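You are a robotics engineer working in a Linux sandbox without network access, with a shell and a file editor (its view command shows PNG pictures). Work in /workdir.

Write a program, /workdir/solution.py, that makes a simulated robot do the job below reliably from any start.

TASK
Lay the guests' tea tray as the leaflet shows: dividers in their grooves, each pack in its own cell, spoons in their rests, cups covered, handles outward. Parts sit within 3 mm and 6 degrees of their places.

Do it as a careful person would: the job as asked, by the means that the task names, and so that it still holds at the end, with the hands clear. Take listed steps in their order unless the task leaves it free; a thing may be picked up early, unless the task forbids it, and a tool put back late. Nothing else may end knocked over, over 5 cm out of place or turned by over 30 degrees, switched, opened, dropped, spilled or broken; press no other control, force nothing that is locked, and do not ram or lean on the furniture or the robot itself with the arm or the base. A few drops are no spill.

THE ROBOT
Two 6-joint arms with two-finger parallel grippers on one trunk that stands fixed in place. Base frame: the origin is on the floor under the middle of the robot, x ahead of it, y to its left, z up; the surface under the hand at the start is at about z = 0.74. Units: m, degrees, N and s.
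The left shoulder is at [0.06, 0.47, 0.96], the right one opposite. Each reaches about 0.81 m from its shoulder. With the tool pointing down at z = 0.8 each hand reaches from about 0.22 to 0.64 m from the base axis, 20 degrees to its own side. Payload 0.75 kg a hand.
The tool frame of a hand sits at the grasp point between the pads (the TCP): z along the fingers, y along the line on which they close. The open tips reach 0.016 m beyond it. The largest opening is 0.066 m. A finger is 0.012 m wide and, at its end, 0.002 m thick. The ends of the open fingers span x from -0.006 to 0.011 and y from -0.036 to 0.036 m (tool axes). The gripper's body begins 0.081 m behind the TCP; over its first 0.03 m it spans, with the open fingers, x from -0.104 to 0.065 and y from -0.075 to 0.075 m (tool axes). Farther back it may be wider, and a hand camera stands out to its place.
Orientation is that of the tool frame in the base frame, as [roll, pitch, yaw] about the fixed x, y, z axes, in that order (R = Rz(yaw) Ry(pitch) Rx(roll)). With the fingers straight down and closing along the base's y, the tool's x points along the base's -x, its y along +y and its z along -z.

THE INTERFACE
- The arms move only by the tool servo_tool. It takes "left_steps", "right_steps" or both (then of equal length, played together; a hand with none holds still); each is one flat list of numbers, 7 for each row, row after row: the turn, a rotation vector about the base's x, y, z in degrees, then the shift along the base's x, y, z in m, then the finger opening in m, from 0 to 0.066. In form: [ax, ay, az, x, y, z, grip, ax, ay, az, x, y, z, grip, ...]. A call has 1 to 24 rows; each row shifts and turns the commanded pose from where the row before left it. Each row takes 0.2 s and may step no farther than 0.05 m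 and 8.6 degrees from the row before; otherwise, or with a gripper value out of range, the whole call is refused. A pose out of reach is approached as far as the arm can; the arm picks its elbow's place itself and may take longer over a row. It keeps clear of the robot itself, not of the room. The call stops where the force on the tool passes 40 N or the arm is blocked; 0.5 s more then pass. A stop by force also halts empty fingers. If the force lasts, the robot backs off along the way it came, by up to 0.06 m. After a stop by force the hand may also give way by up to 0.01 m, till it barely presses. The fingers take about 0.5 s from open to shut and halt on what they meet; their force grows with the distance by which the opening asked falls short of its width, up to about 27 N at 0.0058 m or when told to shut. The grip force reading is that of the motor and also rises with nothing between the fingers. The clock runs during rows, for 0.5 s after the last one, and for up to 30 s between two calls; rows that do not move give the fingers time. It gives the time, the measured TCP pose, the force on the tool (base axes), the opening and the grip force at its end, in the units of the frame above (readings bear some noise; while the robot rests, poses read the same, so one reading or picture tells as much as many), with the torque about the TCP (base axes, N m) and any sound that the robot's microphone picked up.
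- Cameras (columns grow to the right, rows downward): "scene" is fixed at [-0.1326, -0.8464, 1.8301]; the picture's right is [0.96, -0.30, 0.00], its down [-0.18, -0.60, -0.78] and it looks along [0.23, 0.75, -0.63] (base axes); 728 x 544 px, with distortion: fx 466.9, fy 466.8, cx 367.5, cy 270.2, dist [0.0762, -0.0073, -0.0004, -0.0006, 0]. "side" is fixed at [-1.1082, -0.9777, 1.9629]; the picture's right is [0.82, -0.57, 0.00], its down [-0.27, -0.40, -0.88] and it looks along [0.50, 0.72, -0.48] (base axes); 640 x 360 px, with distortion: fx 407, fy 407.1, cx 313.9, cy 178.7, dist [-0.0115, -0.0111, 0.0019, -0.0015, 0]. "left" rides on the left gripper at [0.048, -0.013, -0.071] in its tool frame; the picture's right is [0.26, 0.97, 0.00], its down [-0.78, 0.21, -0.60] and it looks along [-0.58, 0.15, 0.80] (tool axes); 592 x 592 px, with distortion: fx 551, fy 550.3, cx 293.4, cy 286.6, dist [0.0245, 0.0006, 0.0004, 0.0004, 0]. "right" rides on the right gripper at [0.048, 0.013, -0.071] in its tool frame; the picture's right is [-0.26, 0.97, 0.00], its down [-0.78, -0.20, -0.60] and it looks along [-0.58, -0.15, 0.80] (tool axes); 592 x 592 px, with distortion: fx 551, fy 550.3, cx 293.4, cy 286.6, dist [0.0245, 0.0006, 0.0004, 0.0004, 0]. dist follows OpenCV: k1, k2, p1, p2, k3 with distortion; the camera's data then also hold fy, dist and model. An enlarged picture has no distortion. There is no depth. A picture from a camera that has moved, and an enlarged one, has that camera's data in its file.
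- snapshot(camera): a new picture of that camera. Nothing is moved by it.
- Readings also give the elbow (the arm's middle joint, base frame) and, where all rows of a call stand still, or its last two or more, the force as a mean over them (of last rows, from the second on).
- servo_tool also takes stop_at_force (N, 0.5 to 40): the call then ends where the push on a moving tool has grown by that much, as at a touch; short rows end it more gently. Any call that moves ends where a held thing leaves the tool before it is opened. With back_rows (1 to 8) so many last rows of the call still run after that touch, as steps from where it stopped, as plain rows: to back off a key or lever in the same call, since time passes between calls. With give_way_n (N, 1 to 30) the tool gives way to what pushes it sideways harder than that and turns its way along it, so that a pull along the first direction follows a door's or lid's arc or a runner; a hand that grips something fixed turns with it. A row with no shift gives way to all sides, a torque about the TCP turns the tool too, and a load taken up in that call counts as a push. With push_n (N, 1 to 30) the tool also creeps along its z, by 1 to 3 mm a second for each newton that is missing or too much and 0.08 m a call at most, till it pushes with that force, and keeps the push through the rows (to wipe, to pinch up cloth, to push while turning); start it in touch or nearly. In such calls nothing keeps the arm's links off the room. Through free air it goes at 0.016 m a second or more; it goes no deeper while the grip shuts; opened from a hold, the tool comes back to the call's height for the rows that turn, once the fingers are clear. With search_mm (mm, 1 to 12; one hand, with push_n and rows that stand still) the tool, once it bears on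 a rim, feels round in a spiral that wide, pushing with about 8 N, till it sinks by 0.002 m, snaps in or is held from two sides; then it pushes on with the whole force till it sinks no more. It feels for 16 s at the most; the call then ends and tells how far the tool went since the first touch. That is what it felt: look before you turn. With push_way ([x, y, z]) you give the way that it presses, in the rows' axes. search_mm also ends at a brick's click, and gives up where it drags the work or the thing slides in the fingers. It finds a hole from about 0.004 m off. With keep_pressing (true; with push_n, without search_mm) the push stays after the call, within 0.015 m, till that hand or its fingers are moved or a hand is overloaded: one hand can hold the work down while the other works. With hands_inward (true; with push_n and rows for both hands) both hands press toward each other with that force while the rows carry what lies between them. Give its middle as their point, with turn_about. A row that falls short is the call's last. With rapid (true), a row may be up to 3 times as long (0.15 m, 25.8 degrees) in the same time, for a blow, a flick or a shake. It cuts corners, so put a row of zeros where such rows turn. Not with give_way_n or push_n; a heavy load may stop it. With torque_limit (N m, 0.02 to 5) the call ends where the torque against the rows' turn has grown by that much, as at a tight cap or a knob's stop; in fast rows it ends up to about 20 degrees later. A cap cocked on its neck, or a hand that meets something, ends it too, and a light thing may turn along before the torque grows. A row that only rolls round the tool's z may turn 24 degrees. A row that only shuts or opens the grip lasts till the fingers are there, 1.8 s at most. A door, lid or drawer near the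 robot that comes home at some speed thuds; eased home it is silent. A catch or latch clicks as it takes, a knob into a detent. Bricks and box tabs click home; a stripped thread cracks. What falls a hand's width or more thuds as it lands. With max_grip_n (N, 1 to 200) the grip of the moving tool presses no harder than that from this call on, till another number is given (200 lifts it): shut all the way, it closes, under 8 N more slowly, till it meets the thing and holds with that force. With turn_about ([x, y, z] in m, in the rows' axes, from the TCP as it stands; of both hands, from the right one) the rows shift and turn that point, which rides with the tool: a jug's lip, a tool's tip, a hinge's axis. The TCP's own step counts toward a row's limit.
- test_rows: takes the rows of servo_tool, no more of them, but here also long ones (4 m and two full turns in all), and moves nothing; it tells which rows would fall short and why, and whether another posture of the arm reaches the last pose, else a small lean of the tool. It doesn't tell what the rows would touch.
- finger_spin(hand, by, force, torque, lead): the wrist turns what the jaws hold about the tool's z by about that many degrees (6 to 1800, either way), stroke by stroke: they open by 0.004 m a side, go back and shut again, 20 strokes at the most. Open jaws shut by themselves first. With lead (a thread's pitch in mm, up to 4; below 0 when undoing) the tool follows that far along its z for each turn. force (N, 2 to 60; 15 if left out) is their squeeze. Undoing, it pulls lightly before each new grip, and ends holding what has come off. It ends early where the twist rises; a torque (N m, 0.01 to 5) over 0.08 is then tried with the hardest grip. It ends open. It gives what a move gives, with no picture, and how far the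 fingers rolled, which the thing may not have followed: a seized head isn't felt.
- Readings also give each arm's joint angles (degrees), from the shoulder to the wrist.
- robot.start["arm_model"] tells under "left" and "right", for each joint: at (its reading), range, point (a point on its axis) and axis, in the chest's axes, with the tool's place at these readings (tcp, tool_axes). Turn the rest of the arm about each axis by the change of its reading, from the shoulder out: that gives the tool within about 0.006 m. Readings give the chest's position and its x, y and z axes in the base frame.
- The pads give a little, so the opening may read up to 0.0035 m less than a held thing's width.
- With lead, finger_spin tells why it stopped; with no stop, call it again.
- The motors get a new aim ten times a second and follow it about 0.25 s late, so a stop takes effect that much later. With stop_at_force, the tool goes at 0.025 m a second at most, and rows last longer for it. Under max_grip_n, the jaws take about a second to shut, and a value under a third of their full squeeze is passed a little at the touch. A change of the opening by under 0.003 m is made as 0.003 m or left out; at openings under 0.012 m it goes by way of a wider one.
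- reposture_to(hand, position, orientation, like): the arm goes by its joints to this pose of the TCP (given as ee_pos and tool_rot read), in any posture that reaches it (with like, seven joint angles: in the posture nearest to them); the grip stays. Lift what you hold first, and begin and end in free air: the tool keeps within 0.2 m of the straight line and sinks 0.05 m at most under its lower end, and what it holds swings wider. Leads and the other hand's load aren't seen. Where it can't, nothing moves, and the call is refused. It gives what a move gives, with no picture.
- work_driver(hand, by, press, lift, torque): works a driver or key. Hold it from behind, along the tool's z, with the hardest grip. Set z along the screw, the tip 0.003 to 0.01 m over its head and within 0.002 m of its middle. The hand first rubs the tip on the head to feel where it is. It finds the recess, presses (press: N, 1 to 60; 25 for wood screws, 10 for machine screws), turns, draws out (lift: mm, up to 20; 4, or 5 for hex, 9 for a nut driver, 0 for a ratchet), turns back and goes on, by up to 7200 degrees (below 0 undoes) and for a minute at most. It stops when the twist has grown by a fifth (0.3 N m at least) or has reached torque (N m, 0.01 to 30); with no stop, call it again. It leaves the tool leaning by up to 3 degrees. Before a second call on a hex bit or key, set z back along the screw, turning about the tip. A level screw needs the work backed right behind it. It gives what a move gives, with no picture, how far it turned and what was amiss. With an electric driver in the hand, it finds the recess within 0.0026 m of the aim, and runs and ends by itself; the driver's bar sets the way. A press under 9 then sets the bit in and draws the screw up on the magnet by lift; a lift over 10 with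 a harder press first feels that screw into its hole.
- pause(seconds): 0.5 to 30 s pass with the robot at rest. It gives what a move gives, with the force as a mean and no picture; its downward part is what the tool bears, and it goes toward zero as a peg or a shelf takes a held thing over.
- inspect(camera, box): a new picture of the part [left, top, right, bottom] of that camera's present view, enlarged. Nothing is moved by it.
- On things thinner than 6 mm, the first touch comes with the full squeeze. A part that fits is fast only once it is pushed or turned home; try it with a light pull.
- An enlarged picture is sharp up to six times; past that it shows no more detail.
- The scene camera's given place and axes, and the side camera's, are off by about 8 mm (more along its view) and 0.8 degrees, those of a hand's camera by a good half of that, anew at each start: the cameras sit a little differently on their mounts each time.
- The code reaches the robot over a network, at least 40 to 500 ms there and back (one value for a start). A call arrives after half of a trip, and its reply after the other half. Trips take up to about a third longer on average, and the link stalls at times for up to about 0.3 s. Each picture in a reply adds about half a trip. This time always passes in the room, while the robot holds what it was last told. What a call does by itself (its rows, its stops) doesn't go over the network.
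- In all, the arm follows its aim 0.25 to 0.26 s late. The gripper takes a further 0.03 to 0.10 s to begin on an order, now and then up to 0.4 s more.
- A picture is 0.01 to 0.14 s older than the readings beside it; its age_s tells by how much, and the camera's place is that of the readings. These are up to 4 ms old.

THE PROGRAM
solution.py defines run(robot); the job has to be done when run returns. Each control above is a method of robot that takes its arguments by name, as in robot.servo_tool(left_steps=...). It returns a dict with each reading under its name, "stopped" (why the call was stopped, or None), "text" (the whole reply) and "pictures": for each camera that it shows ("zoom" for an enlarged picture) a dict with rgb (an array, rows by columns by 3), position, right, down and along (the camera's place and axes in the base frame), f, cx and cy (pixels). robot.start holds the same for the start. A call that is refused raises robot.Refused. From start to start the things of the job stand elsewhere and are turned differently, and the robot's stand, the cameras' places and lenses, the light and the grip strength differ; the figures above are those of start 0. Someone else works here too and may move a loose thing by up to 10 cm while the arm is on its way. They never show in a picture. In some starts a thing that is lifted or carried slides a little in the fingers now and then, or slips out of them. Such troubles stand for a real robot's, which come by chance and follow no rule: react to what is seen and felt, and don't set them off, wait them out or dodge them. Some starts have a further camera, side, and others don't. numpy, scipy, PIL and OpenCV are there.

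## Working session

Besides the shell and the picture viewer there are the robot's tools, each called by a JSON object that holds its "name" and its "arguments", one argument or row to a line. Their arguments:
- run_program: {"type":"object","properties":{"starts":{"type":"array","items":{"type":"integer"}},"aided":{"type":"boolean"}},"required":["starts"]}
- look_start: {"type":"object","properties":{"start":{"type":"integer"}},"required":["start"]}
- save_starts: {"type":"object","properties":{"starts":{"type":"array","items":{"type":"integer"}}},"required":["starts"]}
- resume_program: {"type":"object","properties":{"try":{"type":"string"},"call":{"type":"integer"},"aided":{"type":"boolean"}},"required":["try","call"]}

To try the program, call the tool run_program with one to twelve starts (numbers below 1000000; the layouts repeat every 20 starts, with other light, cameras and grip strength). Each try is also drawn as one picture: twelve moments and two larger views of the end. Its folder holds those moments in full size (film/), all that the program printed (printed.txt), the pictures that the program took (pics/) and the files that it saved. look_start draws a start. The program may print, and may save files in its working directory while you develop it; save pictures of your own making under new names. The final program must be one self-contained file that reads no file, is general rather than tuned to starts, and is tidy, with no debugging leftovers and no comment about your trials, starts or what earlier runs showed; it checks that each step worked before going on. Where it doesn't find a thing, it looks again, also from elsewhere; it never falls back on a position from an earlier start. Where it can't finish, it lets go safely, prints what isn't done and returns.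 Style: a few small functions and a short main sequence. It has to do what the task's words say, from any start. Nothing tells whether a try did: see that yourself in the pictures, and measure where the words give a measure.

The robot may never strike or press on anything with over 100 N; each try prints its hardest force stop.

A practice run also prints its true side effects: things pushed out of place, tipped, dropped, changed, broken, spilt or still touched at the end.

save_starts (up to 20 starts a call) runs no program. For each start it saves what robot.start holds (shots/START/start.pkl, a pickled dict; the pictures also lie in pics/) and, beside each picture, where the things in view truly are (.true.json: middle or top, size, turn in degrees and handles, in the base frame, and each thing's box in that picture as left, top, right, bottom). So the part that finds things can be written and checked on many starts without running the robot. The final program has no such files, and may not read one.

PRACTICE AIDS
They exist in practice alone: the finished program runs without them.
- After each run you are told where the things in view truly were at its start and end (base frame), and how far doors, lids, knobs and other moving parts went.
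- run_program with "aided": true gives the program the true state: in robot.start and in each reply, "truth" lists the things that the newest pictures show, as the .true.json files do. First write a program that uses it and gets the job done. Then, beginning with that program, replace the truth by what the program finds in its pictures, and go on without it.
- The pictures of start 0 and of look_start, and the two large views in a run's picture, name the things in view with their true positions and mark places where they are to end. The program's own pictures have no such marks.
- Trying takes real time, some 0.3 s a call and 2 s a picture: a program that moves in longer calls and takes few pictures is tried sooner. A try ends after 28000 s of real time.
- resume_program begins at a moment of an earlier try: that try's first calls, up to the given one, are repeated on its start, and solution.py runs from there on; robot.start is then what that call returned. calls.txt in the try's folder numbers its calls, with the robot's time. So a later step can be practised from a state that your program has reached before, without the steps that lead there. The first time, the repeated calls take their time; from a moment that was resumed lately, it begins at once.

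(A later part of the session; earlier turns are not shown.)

```bash
cd /workdir && wc -l src/*.py dev/*.py && ls
```

```text
   127 src/a_geom.py
   139 src/b_shape.py
   145 src/c_view.py
   160 src/d_arm.py
    31 src/e_look.py
   112 src/f_calibrate.py
   151 src/g_find.py
   244 src/h_plan.py
   195 src/i_world.py
   279 src/j_job.py
    68 dev/base.py
    42 dev/debug.py
    26 dev/e1.py
     8 dev/e2.py
    23 dev/e20.py
    18 dev/e3.py
    24 dev/e4.py
     8 dev/e5.py
    31 dev/e6.py
    37 dev/e7.py
    13 dev/e8.py
    21 dev/e9.py
    15 dev/f1.py
    21 dev/f2.py
    31 dev/f3.py
     7 dev/f4.py
   150 dev/fit0.py
    24 dev/m1.py
    18 dev/m10.py
    12 dev/m2.py
    84 dev/m2h.py
    27 dev/m3.py
    14 dev/m4.py
    19 dev/m5.py
    22 dev/m6.py
    39 dev/m7.py
    15 dev/m8.py
    34 dev/m9.py
    12 dev/meas_shapes.py
    13 dev/mont.py
    85 dev/off.py
    23 dev/p1.py
     8 dev/p2.py
    13 dev/p3.py
     7 dev/p4.py
    14 dev/plot.py
    35 dev/rep.py
    31 dev/s1.py
    10 dev/s2.py
    11 dev/s3.py
    22 dev/s4.py
    20 dev/s5.py
     8 dev/s6.py
    13 dev/t1.py
    10 dev/v1.py
    13 dev/v2.py
    21 dev/v3.py
    18 dev/v4.py
    29 dev/v5.py
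    14 dev/v6.py
    14 dev/v7.py
    11 dev/x_survey.py
  2889 total
__pycache__
build.sh
dev
pics
runs
shots
solution.py
src
start0
tmp
```

```bash
cd /workdir && cat src/a_geom.py src/b_shape.py
```

```text
"""Lays the guests' tea tray as the leaflet shows.

The hand cameras find the tray and the parts by fitting their known shapes to the pictures.
The tray also serves as the target on which both arms are calibrated.
Lengths are metres (shapes are written in millimetres), angles degrees, poses 4 x 4 matrices.
"""
import collections
import copy
import functools
import itertools

import cv2
import numpy as np
from scipy.interpolate import interp1d
from scipy.ndimage import percentile_filter
from scipy.spatial import ConvexHull
from scipy.spatial.transform import Rotation

MM = 0.001
TABLE = 0.74
BOARD = TABLE + 0.008
OPEN = 0.066


# ---------------------------------------------------------------- poses

def turn(axis, angle):
    i, j = {"x": (1, 2), "y": (2, 0), "z": (0, 1)}[axis]
    a = np.radians(angle)
    T = np.tile(np.eye(4), np.shape(a) + (1, 1))
    T[..., i, i] = T[..., j, j] = np.cos(a)
    T[..., j, i], T[..., i, j] = np.sin(a), -np.sin(a)
    return T


def shift(x=0.0, y=0.0, z=0.0):
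    p = np.stack(np.broadcast_arrays(x, y, z), -1)
    T = np.tile(np.eye(4), p.shape[:-1] + (1, 1))
    T[..., :3, 3] = p
    return T


def pose(R, p):
    T = shift(*p)
    T[:3, :3] = R
    return T


def twist(x):
    """The pose with rotation vector x[:3] (radians) and shift x[3:]."""
    return pose(Rotation.from_rotvec(x[:3]).as_matrix(), x[3:])


def untwist(T):
    return np.r_[Rotation.from_matrix(T[:3, :3]).as_rotvec(), T[:3, 3]]


def inv(T):
    return np.linalg.inv(T)


def moved(T, points):
    return points @ np.swapaxes(T[..., :3, :3], -1, -2) + T[..., None, :3, 3]


def norm(v):
    return np.linalg.norm(v, axis=-1)


def unit(v):
    return v / (norm(v)[..., None] + 1e-12)


def heading(T):
    return np.degrees(np.arctan2(T[1, 0], T[0, 0]))


def tilt(T):
    return np.degrees(np.arccos(np.clip(T[..., 2, 2], -1, 1)))


def spread(degrees, millimetres):
    """Standard deviations of a twist."""
    return np.r_[np.radians(degrees) * np.ones(3), np.multiply(millimetres, MM) * np.ones(3)]


# ---------------------------------------------------------------- kinematics

UPPER, FORE, HAND, BEND = 0.30594, 0.3, 0.1997, 11.31
SIGN = {"left": -1, "right": 1}
JOINT_LOW, JOINT_HIGH = (-100, -98, 24, -125, 12, -168), (150, 69, 152, 125, 121, 168)


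def shoulder(side):
    return np.array([0.06, -SIGN[side] * 0.47, 0.96])


def links(side, q):
    """Poses of the elbow, the wrist and the tool at joint angles q."""
    s, q = SIGN[side], np.moveaxis(q, -1, 0)
    elbow = shift(*shoulder(side)) @ turn("z", s * q[0]) @ turn("y", q[1] + BEND) @ shift(z=UPPER)
    wrist = elbow @ turn("y", q[2] - BEND - 90) @ shift(FORE)
    hand = wrist @ turn("x", s * q[3]) @ turn("y", q[4]) @ turn("x", s * q[5])
    return elbow, wrist, hand @ turn("y", 90) @ shift(z=HAND)


def forward(side, q):
    return links(side, q)[2]


def inverse(side, T):
    """Joint angles for tool poses; beyond its reach the arm comes out stretched."""
    s, w = SIGN[side], T[..., :3, 3] - HAND * T[..., :3, 2] - shoulder(side)
    waist = np.degrees(np.arctan2(w[..., 1], w[..., 0]))
    bend = np.arccos(np.clip((norm(w) ** 2 - UPPER ** 2 - FORE ** 2) / (2 * UPPER * FORE), -1, 1))
    lift = np.arctan2(norm(w[..., :2]), w[..., 2]) - np.arctan2(FORE * np.sin(bend), UPPER + FORE * np.cos(bend))
    M = turn("y", 90 - np.degrees(lift + bend)) @ turn("z", -waist) @ T @ turn("y", -90)
    return np.stack([s * waist, np.degrees(lift) - BEND, np.degrees(bend) + BEND,
                     s * np.degrees(np.arctan2(M[..., 1, 0], -M[..., 2, 0])),
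                     np.degrees(np.arccos(np.clip(M[..., 0, 0], -1, 1))),
                     s * np.degrees(np.arctan2(M[..., 0, 1], M[..., 0, 2]))], -1)


def slack(q):
    """Degrees left to the nearest joint limit."""
    return np.minimum(q - JOINT_LOW, JOINT_HIGH - q).min(-1)


# ---------------------------------------------------------------- shapes

def edge(a, b, n1, n2, sharp=True, step=4.0):
    """Samples of an edge as rows of point, direction, the two faces' normals and sharpness."""
    a, b = np.array(a, float), np.array(b, float)
    count = max(1, int(norm(b - a) / step))
    along = (np.arange(count)[:, None] + 0.5) / count
    return np.c_[(a + along * (b - a)) * MM, np.tile(np.r_[unit(b - a), n1, n2, sharp], (count, 1))]


def convex(corners, sharp=True, step=4.0):
    hull, rows = ConvexHull(corners), []
    for face, k in itertools.product(range(len(hull.simplices)), range(3)):
        other = hull.neighbors[face, k]
        m, n = hull.equations[[face, other], :3]
        if face < other and m @ n < 0.999:
            rows.append(edge(*hull.points[np.delete(hull.simplices[face], k)], m, n, sharp, step))
    return np.vstack(rows), hull.points * MM


def block(x0, x1, y0, y1, z0, z1, step=4.0):
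    return convex(list(itertools.product((x0, x1), (y0, y1), (z0, z1))), step=step)


def lathe(*profile, at=np.eye(4), facets=40):
    """A round body from (radius, height) points that run from its foot over its outside."""
    line = np.array([(r, 0, z) for r, z in profile], float)
    normals = np.cross((0, 1, 0), unit(np.diff(line, axis=0)))
    rings = [np.r_[p * MM, 0, 1, 0, m, n, m @ n < 0.8] for p, m, n in zip(line[1:-1], normals, normals[1:])]
    half = turn("z", 180 / facets)[:3, :3]
    ribs = [edge(a, b, half @ n, n @ half, False) for a, b, n in zip(line, line[1:], normals) if abs(n[2]) < 0.99]
    rows = np.vstack(rings + ribs)
    turns = turn("z", np.arange(facets) * 360 / facets)
    rows = np.vstack([placed(at @ T, rows) for T in turns])
    return rows, moved(at @ turns[::2], line * MM).reshape(-1, 3)


def rod(a, b, radius):
    """A tube between two points (x, z) of the plane y = 0."""
    d = np.subtract(b, a)
    at = shift(a[0] * MM, 0, a[1] * MM) @ turn("y", np.degrees(np.arctan2(*d)))
    rows, corners = lathe((0, 0), (radius, 0), (radius, norm(d)), (0, norm(d)), at=at, facets=12)
    return rows[rows[:, 12] == 0], corners


def ring(x, y, z, radius, upright=False):
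    """A circular edge on a level face, or on an upright round one."""
    normal = (1, 0, 0) if upright else (0, 0, 1)
    row = np.r_[radius * MM, 0, 0, 0, 1, 0, normal, normal, 1][None]
    return np.vstack([placed(shift(x * MM, y * MM, z * MM) @ turn("z", a), row) for a in range(0, 360, 9)])


def placed(T, rows):
    vectors = rows[:, :12].reshape(-1, 4, 3) @ T[:3, :3].T
    vectors[:, 0] += T[:3, 3]
    vectors[:, 1] = unit(vectors[:, 1])
    return np.c_[vectors.reshape(-1, 12), rows[:, 12]]


class Shape:
    """A union of convex pieces: its edge samples, and the corners and planes of each piece."""

    def __init__(self, *pieces, marks=()):
        self.hulls = [corners[ConvexHull(corners).vertices] for _, corners in pieces]
        planes = [np.unique(ConvexHull(h).equations.round(6), axis=0) for h in self.hulls]
        self.planes, self.firsts = np.vstack(planes), np.cumsum([0] + [len(p) for p in planes[:-1]])
        self.corners = np.vstack(self.hulls)
        self.radius = norm(self.corners).max()
        rows = np.vstack([rows for rows, _ in pieces])
        p, m, n = rows[:, :3], rows[:, 6:9] * MM / 5, rows[:, 9:12] * MM / 5
        filled = sum(self.depth(p + step) > 0 for step in (m + n, m - n, n - m))
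        self.edges = np.vstack([rows[(filled % 2 == 0) | (abs((m * n).sum(1)) > 1e-9)], *marks])

    def depth(self, points):
        """How far points lie inside the shape (negative: outside)."""
        beyond = points @ self.planes[:, :3].T + self.planes[:, 3]
        return -np.maximum.reduceat(beyond, self.firsts, axis=1).min(1)

    def hides(self, points, eye, margin):
        """Which points the shape, grown by the margin, hides from the eye."""
        a = points @ self.planes[:, :3].T + self.planes[:, 3] - margin
        b = self.planes[:, :3] @ eye + self.planes[:, 3] - margin
        cross = a / (a - b + 1e-12)
        enters = np.maximum.reduceat(np.where(a > 0, np.where(b > 0, 2, cross), 0), self.firsts, axis=1)
        leaves = np.minimum.reduceat(np.where(b > 0, cross, 1), self.firsts, axis=1)
        return (enters < leaves).any(1)


def spoon_rests(xs, ys, z):
    pieces = []
    for x, y in itertools.product(xs, ys):
        pieces.append(block(x - 10.3, x + 10.3, y - 3, y + 3, z, z + 12, 3))
        pieces += [block(x + 6.4 * s, x + 10.3 * s, y - 3, y + 3, z + 12, z + 18, 3) for s in (-1, 1)]
    return pieces


def tray_shape():
    pieces = [block(-170, 170, -120, 120, 0, 20, 7), *spoon_rests((-50, 50), (-29, -90), 20)]
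    for s in (-1, 1):
        pieces += [block(-170, 170, 114 * s, 120 * s, 20, 26, 7), block(164 * s, 170 * s, -114, 114, 20, 26, 7),
                   block(-156, 4, 76 + 29 * s, 76 + 33 * s, 20, 50, 5), block(-76 + 74 * s, -76 + 80 * s, 47, 105, 20, 50, 5)]
        pieces += [block(a, b, 76 + 25 * s, 76 + 29 * s, 20, 50)
                   for a, b in ((-150, -116.5), (-111.5, -78.5), (-73.5, -40.5), (-35.5, -2))]
    return Shape(*pieces, marks=[ring(x, y, 20, r) for x, y, r in RECESSES])


def finger(s, gap):
    """The outline of a finger's blade, then the bulge behind it."""
    blade = [(x, y, 15) for x in (-0.3, 9.5) for y in (-0.2, 1.6)] + [(x, y, -35) for x in (-18.7, 19.2) for y in (5, 24.3)]
    bulge = [(x * k, y, z) for k in (-1, 1) for y in (5, 24.5) for x, z in ((18, -29), (29, -35), (33, -46), (21, -76))]
    rows, corners = convex([(x, s * (y + gap / 2), z) for x, y, z in blade], False, 1.0)
    return (rows[rows[:, 2] > -0.026], corners), (rows[:0], np.array([(x, s * (y + gap / 2), z) for x, y, z in bulge]) * MM)


@functools.cache
def fingers(gap):
    return Shape(*finger(-1, gap), *finger(1, gap))


RECESSES = (110, 68, 27), (108, -40, 31), (-108, -40, 31), (0, -18, 17), (0, -78, 17)
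HANDLE = [rod(a, b, 3.5) for a, b in itertools.pairwise(((29, 22), (43, 25), (49, 32), (49, 51), (43, 57), (29, 57)))]
BOWL = shift(0, 41 * MM) @ np.diag([1, 17.5 / 12, 1, 1])
TRAY = tray_shape()
RACK_BOARD = Shape(block(-120, 120, -150, 150, 0, 8, 7), block(-100, 100, -37, 37, 8, 24, 5))
SPOON_BOARD = Shape(block(-120, 120, -150, 150, 0, 8, 7), *spoon_rests((-90, -35), (-120, -59), 8))
DIVIDER = Shape(block(-1.85, 1.85, -28.25, 28.25, 0, 48, 3))
PACK = Shape(block(-16, 16, -24, 24, 0, 66, 3))
MILK = Shape(lathe((0, 0), (13.9, 0), (17, 26.4), (0, 26.4)), lathe((0, 26.4), (18.5, 26.4), (18.5, 27.3), (0, 27.3)))
BOTTLE = Shape(lathe((0, 0), (26.1, 0), (26.1, 100), (14, 126), (0, 126)), lathe((0, 128), (15, 128), (15, 142), (0, 142)),
               marks=[ring(0, 0, 40.5, 26.1, True), ring(0, 0, 85.5, 26.1, True)])
SPOON = Shape(block(-4.6, 4.6, -58, 24, 0, 3, 3), lathe((0, -1), (6, -1), (12, 3.5), (0, 3.5), at=BOWL))
CUP_HANDLE = Shape(*HANDLE)
CUP = Shape(lathe((0, 0), (30, 0), (30, 66), (0, 66)), *HANDLE, marks=[ring(0, 0, 66, 26.5)])
COVER = Shape(lathe((0, 0), (25, 0), (25, 6), (0, 6)), lathe((0, 6), (31, 6), (31, 8.5), (8, 12.5), (0, 12.5)),
              lathe((0, 12.5), (8, 12.5), (8, 26), (7, 28.8), (0, 28.8)))
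PALM = Shape(block(-22, 22, -75, 75, -100, -76), block(38, 66, -24, 24, -94, -69), block(-114, -35, -36, 36, -141, -98),
             block(-38, 38, -38, 38, -228, -100))
```

```bash
cd /workdir && cat src/c_view.py src/d_arm.py src/e_look.py
```

```text
# ---------------------------------------------------------------- fitting shapes to pictures

COLOURS = {  # hue and saturation, each from and to
    "wood": (14, 50, 0.22, 1), "table": (75, 170, 0.08, 0.5), "white": (0, 360, 0, 0.3),
    "green": (110, 160, 0.55, 1), "red": (-15, 16, 0.65, 1), "purple": (250, 300, 0.35, 1),
    "yellow": (42, 58, 0.65, 1), "teal": (160, 192, 0.25, 1), "blue": (203, 245, 0.28, 1)}


class View:
    """A picture with the pose of its camera."""

    def __init__(self, picture):
        self.rgb = np.ascontiguousarray(picture["rgb"], np.uint8)
        axes = np.array([picture["right"], picture["down"], picture["along"]]).T
        self.read = self.pose = pose(Rotation.from_matrix(axes).as_matrix(), picture["position"])
        self.focal = np.array([picture["f"], picture.get("fy", picture["f"])])
        self.centre = np.array([picture["cx"], picture["cy"]])
        self.lens = np.array(picture.get("dist", np.zeros(5)))
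        self.blind, self.maps, self.inner_edges = np.zeros(self.rgb.shape[:2], np.uint8), {}, True

    def project(self, points):
        c = moved(inv(self.pose), points)
        xy = np.clip(c[..., :2] / np.maximum(c[..., 2:], 1e-4), -3, 3)
        r, (k1, k2, p1, p2, _) = (xy * xy).sum(-1, keepdims=True), self.lens
        return (xy * (1 + k1 * r + k2 * r * r + 2 * xy @ [[p2], [p1]]) + r * (p2, p1)) * self.focal + self.centre

    def mask(self, shape, T, margin):
        """Marks the pixels that a shape near the camera covers."""
        size = np.array(self.blind.shape[::-1])
        grid = np.stack(np.meshgrid(*[np.arange(1.5, n, 4) for n in size]), -1)
        xy = (grid.reshape(-1, 2) - self.centre) / self.focal
        xy /= 1 + self.lens[0] * (xy * xy).sum(1, keepdims=True)
        C = inv(T) @ self.pose
        hidden = shape.hides(moved(C, np.c_[xy, np.ones(len(xy))]), C[:3, 3], margin)
        self.blind = cv2.dilate(cv2.resize(np.uint8(hidden.reshape(grid.shape[:2])), size), np.ones((5, 5)))

    def shows(self, pixels):
        size = np.array(self.blind.shape[::-1])
        at = np.clip(pixels, 0, size - 1).astype(int)
        return ((pixels > 4) & (pixels < size - 5)).all(-1) & (self.blind[at[..., 1], at[..., 0]] == 0)

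    def coloured(self, colour):
        """Which pixels have a colour, at half the picture's size."""
        if colour not in self.maps:
            small = cv2.pyrDown(self.rgb).astype(np.float32) / self.arm.cast
            hue, saturation, value = cv2.split(cv2.cvtColor(small, cv2.COLOR_RGB2HSV))
            for name, (a, b, low, high) in COLOURS.items():
                self.maps[name] = ((hue - a) % 360 <= b - a) & (saturation >= low) & (saturation <= high) & (value > 14)
            self.maps["white"] &= ~self.maps["table"]
            self.maps["blue and white"] = self.maps["blue"] | self.maps["white"]
        return self.maps[colour]

    def mark_strange(self, fixtures, parts):
        """Maps the sharp edges that the known things do not account for."""
        smooth = cv2.GaussianBlur(self.rgb, (0, 0), 0.8).astype(np.float32)
        contrast = 2 * np.hypot(*norm(np.array(np.gradient(smooth, axis=(0, 1))))) / (smooth.mean(2) + 25)
        strange = contrast ** 2 / (contrast ** 2 + 0.15 ** 2)
        for shape, T in fixtures:
            _, pixels, normals = self.outline(shape, T)
            along = 7 * normals[:, ::-1] * (1, -1)
            cv2.polylines(strange, np.int32(np.stack([pixels - along, pixels + along], 1)), False, 0, 6)
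        for hull in (cv2.convexHull(np.int32(self.project(moved(T, hull)))) for shape, T in parts for hull in shape.hulls):
            cv2.polylines(cv2.fillConvexPoly(strange, hull, 0), [hull], True, 0, 6)
        self.maps["strange"] = cv2.dilate(strange, np.ones((3, 3)))[::2, ::2]

    def stencil(self, colour):
        """This view with nothing in it but the outlines of one colour."""
        view = copy.copy(self)
        view.rgb = cv2.cvtColor(cv2.pyrUp(cv2.medianBlur(60 * np.uint8(self.coloured(colour)), 3)), cv2.COLOR_GRAY2RGB)
        view.inner_edges = False
        return view

    def sample(self, image, points):
        """A half-size image's values where points appear, and whether they are in view."""
        pixels = self.project(points)
        seen = self.shows(pixels)
        at = (pixels * seen[..., None] / 2 + 0.5).astype(int)
        return image[at[..., 1], at[..., 0]] * seen, seen

    def outline(self, shape, T, others=()):
        """The visible edge samples of a shape: points in its frame, pixels and pixel normals."""
        eye, e = (inv(T) @ self.pose)[:3, 3], shape.edges
        a, b = (((eye - e[:, :3]) * e[:, k:k + 3]).sum(1) > 0 for k in (6, 9))
        e = e[np.where((e[:, 12] > 0) & self.inner_edges, a | b, a != b)]
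        e = e[self.shows(self.project(moved(T, e[:, :3])))]
        e = e[~shape.hides(e[:, :3], eye, -0.4 * MM)]
        for other, at, margin in others:
            back = inv(at)
            e = e[~other.hides(moved(back @ T, e[:, :3]), (back @ self.pose)[:3, 3], margin)]
        pixels = self.project(moved(T, e[:, :3]))
        along = unit(self.project(moved(T, e[:, :3] + 1e-4 * e[:, 3:6])) - pixels)
        return e[:, :3], pixels, along[:, ::-1] * (-1, 1)

    def nearest_edges(self, pixels, normals, reach):
        """Offset along each normal to the likeliest edge, and that edge's clarity (0 to 1)."""
        half = int(3 * reach + 3)
        steps, side = np.arange(-half, half + 1), normals[:, None, ::-1] * (1, -1)
        lines = pixels[:, None] + steps[:, None] * normals[:, None]
        strips = [cv2.remap(self.rgb, (lines + k * side).astype(np.float32), None, cv2.INTER_LINEAR,
                            borderMode=cv2.BORDER_REPLICATE).astype(np.float32) for k in (-2.6, -1.3, 0, 1.3, 2.6)]
        mean = sum(strips) / 5
        across = norm(mean[:, 2:] - mean[:, :-2])
        lengthwise = norm(strips[0] + strips[1] - strips[3] - strips[4])[:, 2:-2] / 2
        before, here, after = across[:, :-2], across[:, 1:-1], across[:, 2:]
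        contrast = np.maximum(here - 0.5 * lengthwise, 0) / (mean[:, 2:-2].mean(2) + 25)
        clarity = ((here >= after) & (here > before)) * contrast ** 2 / (contrast ** 2 + 0.15 ** 2)
        at = np.arange(len(pixels)), (clarity * np.exp(-0.3 * (steps[2:-2] / reach) ** 2)).argmax(1)
        fine = 0.5 * (before - after)[at] / ((before + after - 2 * here)[at] - 1e-6)
        return steps[2:-2][at[1]] + np.clip(fine, -0.5, 0.5), clarity[at]

    def sensitivity(self, T, points, normals):
        """How a twist of the pose T moves its points along their pixel normals."""
        C = inv(self.pose) @ T
        c, n = moved(C, points), normals * self.focal
        g = np.c_[n / c[:, 2:], -(n * c[:, :2]).sum(1) / c[:, 2] ** 2] @ C[:3, :3]
        return np.c_[np.cross(points, g), g]


def fit(shape, start, views, reaches, freedom, others=()):
    """Fits a pose to the pictures' edges, coarse to fine. Gives pose, share of edges met, information."""
    T, prior = start, np.diag(freedom ** -2.0)
    for reach in reaches:
        rows = []
        for view in views:
            points, pixels, normals = view.outline(shape, T, others)
            if len(points):
                rows.append(np.c_[view.sensitivity(T, points, normals), np.array(view.nearest_edges(pixels, normals, reach)).T])
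        if not rows:
            return start, 0.0, prior
        rows = np.vstack(rows)
        J, offset, clarity, x = rows[:, :6], rows[:, 6], rows[:, 7], np.zeros(6)
        for _ in range(4):
            weight = clarity / (1 + ((offset - J @ x) / (0.8 * reach)) ** 2) ** 2 / reach ** 2
            information = J.T @ (J * weight[:, None]) + prior
            x = np.linalg.solve(information, J.T @ (weight * offset) - prior @ untwist(inv(start) @ T))
        T = T @ twist(x)
    return T, (clarity * np.exp(-0.5 * ((offset - J @ x) / reach) ** 2)).sum() / (len(rows) + 15), information



def votes(views, colour, points):
    """For each point, the share of the views in which it shows the colour."""
    hits, seen = np.sum([view.sample(view.coloured(colour), points) for view in views], 0)
    return hits / (seen + 0.5)


# ---------------------------------------------------------------- the arms

PLAY, SAG = np.array([0.13, 0.8, 0.42, 0.2, 0.2, 0.2]), np.array([0, -1, -0.3, 0, 0, 0])
ERROR_SPREAD = np.r_[2, 2, 2, 2, 2, 4, spread((0.4, 0.4, 0.01), 2), spread(0.3, 0.7)]


class Trouble(Exception):
    """A step did not work out. What stands round the given poses has to be looked at anew."""

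    def __init__(self, text, *poses):
        super().__init__(text)
        self.poses = poses


class Arm:
    """One arm. Its methods take and give true poses; the calibration links them to the motors' readings."""

    def __init__(self, robot, side):
        self.robot, self.side, self.errors = robot, side, np.zeros(18)
        self.take(robot.start)
        self.aim, self.wrist, self.gap, self.sag = self.read, self.angles[3:], OPEN, SAG
        self.lens = View(robot.start["pictures"][side])
        self.mount = self.given_mount = inv(self.read) @ self.lens.read

    def take(self, reply):
        """Keeps a reply's readings; the joint angles and the tool's pose refine each other."""
        read = pose(Rotation.from_euler("xyz", reply[self.side + "_tool_rot"], degrees=True).as_matrix(), reply[self.side + "_ee_pos"])
        q, weight = np.delete(reply[self.side + "_joint angles"], 2), 1 / spread(1, 1)
        back = inv(forward(self.side, q))
        J = np.array([untwist(back @ T) for T in forward(self.side, q + 0.01 * np.eye(6))]) * 100 * weight
        self.angles = q + np.linalg.solve(J @ J.T + np.eye(6), J @ (untwist(back @ read) * weight))
        self.read, self.width = forward(self.side, self.angles), reply[self.side + "_width"]
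        self.force = np.array(reply[self.side + "_ft_force"])

    def base(self, errors):
        return shift(*shoulder(self.side)) @ twist(errors[6:12]) @ shift(*-shoulder(self.side))

    def true(self, read, errors=None):
        e = self.errors if errors is None else errors
        return self.base(e) @ forward(self.side, inverse(self.side, read) + e[:6]) @ twist(e[12:])

    def solve(self, T):
        """Motor angles for true tool poses."""
        return inverse(self.side, inv(self.base(self.errors)) @ T @ inv(twist(self.errors[12:]))) - self.errors[:6]

    @property
    def tool(self):
        return self.true(self.read)

    def look(self):
        view = View(self.robot.snapshot(camera=self.side)["pictures"][self.side])
        view.arm, view.tool_read = self, view.read @ inv(self.given_mount)
        view.pose = self.camera(view)
        view.mask(fingers(round(self.width / MM)), view.pose @ inv(self.mount), 1 * MM)
        keep("view", self.side, view.pose, self.width, self.tool)  #D
        return view

    def camera(self, view, errors=None):
        return self.true(view.tool_read, errors) @ self.mount

    def jump(self, T):
        """Goes by the joints to an absolute pose, which also fixes the pose that later rows start from."""
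        q = self.solve(T)
        T = forward(self.side, q)
        rot, position = Rotation.from_matrix(T[:3, :3]).as_euler("xyz", degrees=True).round(1), T[:3, 3].round(4)
        self.take(self.robot.reposture_to(hand=self.side, position=position.tolist(), orientation=rot.tolist(), like=np.insert(q, 2, 0).tolist()))
        self.aim = pose(Rotation.from_euler("xyz", rot, degrees=True).as_matrix(), position)

    def row(self, T):
        """The row that takes the commanded pose toward T, rounded so that the wrist keeps its place; and whether it arrives."""
        spin = np.degrees(untwist(T @ inv(self.aim))[:3])
        share = min(1, 8.45 / (norm(spin) + 1e-9), 0.0495 / (norm((T - self.aim)[:3, 3]) + 1e-9))
        spin = (share * spin).round(1)
        R = Rotation.from_rotvec(spin, degrees=True).as_matrix() @ self.aim[:3, :3]
        step = (share * (T - self.aim)[:3, 3] + (share == 1) * HAND * (R[:, 2] - T[:3, 2])).round(4)
        self.aim = pose(R, self.aim[:3, 3] + step)
        return [float(v) for v in (*spin, *step, self.gap)], share == 1

    def send(self, poses, **options):
        """Plays commanded poses, one a row."""
        while poses:
            rows = []
            while poses and len(rows) < 24 * 7:
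                row, arrives = self.row(poses[0])
                rows, poses = rows + row, poses[arrives:]
            reply = self.robot.servo_tool(**{self.side + "_steps": rows}, **options)
            self.take(reply)
            if reply["stopped"]:
                self.aim = self.read
                raise Trouble(reply["stopped"], self.tool)
            if "out of reach" in reply["text"]:
                note("SHORT", [line for line in reply["text"].splitlines() if "out of reach" in line])  #D
                self.aim = forward(self.side, self.angles + SAG)

    def follow(self, legs, pace=1.0, touching=False):
        """Goes along legs of motor angles, taking up each joint's play. In free air it also learns the sag."""
        poses, way = [], [self.angles]
        for waypoints in legs:
            way = np.vstack([way[-1], waypoints])
            steps = np.diff(way, axis=0)
            leads = self.sag + PLAY * np.sign(steps) * (abs(steps) > 0.05)
            aims = np.minimum(way + np.vstack([leads[0], leads]), np.add(JOINT_HIGH, (5, 0.9, 5, 5, 4, 5)))
            poses, self.wrist = poses + eased(self.side, aims, pace), aims[-1, 3:]
        self.send(poses)
        if not touching:
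            self.learn((0.3, 0.8, 0.6, 0.2, 0.2, 0.2) * (abs(steps[-1]) > PLAY) * np.clip(way[-1] - self.angles, -1.5, 1.5))

    def learn(self, change):
        self.sag = np.clip(self.sag + change, SAG - 1.6, SAG + 1.2)

    def move(self, T, pace=0.5, touching=False):
        self.follow([self.solve(T)], pace, touching)

    def steps_to(self, point, target):
        """The turns of waist, shoulder and elbow that take a point of the tool to a target, and the way each makes up."""
        here, *near = moved(self.true(forward(self.side, self.angles + 0.01 * np.eye(4, 6, -1))), point[None])[:, 0]
        J = 100 * (np.array(near) - here)
        steps = np.linalg.solve(J.T, target - here)
        return steps, steps * [norm(J[0]), norm(J[1]), norm(np.cross(J[2], unit(J[1])))]

    def nudge(self, steps, touching=False):
        """Turns waist, shoulder and elbow a little. The wrist, which moves in jerks, keeps its aim."""
        steps = np.clip(steps, -1.5, 1.5)
        goal = self.angles[:3] + steps
        lead = self.sag[:3] + np.where(steps != 0, np.sign(steps) * PLAY[:3], (0, 0.6 * PLAY[1], 0))
        self.send([forward(self.side, np.r_[goal + lead, self.wrist])])
        if not touching:
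            self.learn(np.r_[0.35 * (steps != 0) * np.clip(goal - self.angles[:3], -0.4, 0.4), 0, 0, 0])

    def trim(self, point, target, tolerance, height=0.0, tries=10):
        """Lines a point of the tool up with a target, so that the shoulder alone would lower it there from a height."""
        for k in range(tries):
            steps, ways = self.steps_to(point, target)
            steps[1], ways[1] = steps[1] * (1 - height / ways[1]), (ways[1] - height) * tolerance / (1.4 * MM)
            if (abs(ways) < tolerance).all():
                break
            self.nudge(steps * (abs(ways) > 0.7 * tolerance))
        note("   trim", k, ways * 1e3, self.sag[:3])  #D

    def dip(self, point, target, depth):
        """Lowers a point of the tool with the shoulder alone, to a depth beyond a target."""
        steps, ways = self.steps_to(point, target)
        self.nudge(np.array([0, steps[1] * (1 + depth / ways[1]), 0]), touching=True)

    def set_gap(self, gap, **options):
        self.gap = gap
        self.send([self.aim], **options)


def eased(side, way, pace):
    """Row poses along a line of joint angles, slow at both ends."""
    way = interp1d(np.linspace(0, 1, len(way)), way, axis=0)
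    T = forward(side, way(np.linspace(0, 1, 70)))
    spin = Rotation.from_matrix(T[1:, :3, :3] @ T[:-1, :3, :3].swapaxes(1, 2)).magnitude()
    length = np.r_[0, np.maximum(norm(np.diff(T[:, :3, 3], axis=0)) / 0.048, np.degrees(spin) / 8.2).cumsum()] / pace
    count = int(length[-1]) + 2 - (length[-1] < 0.4)
    speeds = np.minimum(1, np.minimum(np.arange(count) + 0.5, count - np.arange(count) - 0.5))
    return list(forward(side, way(np.interp(np.r_[0, speeds.cumsum()] / speeds.sum() * length[-1], length, np.linspace(0, 1, 70)))))

# ---------------------------------------------------------------- choosing where to look from

def grid(xs, ys, step, z=0.0):
    x, y = np.meshgrid(np.arange(*xs, step), np.arange(*ys, step), indexing="ij")
    return np.stack([x, y, np.full_like(x, z)], -1)


@functools.cache
def outlooks(side):
    """Tool poses high above everything on the table, in all manner of directions."""
    u = np.random.default_rng(0).uniform((-40, 0.2, 0.94, -45, -25, -180), (80, 0.58, 1.16, 30, 25, 180), (3200, 6)).T
    T = (shift(*shoulder(side)[:2]) @ turn("z", SIGN[side] * u[0]) @ shift(u[1], 0, u[2])
         @ turn("x", u[4]) @ turn("y", 180 - u[3]) @ turn("z", u[5]))
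    hand, q = moved(T, PALM.corners), inverse(side, T)
    safe = (hand[..., 2].min(1) > 0.94) & (hand[..., 0].max(1) < 0.66) & (T[:, 0, 3] > 0.2)
    return T[safe & (slack(q) > 8) & (abs(q[:, 3]) < 60) & (q[:, 4] > 30)]


def best_outlook(arm, points, earlier, near):
    """The tool pose that adds most to what the earlier views show of the points."""
    T = outlooks(arm.side)
    cameras, lens = T @ arm.mount, arm.lens
    rays = cameras[:, None, :3, 3] - points
    worth = lens.shows(lens.project(moved(lens.pose @ inv(cameras), points))) * unit(rays)[..., 2] * np.minimum(1, near / norm(rays))
    for view in earlier:
        apart = norm(unit(rays) - unit(view.pose[:3, 3] - points))
        worth = worth * np.where(view.shows(view.project(points)), np.clip(apart, 0.15, 0.55), 1)
    effort = abs(arm.solve(T) - arm.angles).max(1)
    return T[(worth.sum(1) / (1 + effort / 400)).argmax()]
```

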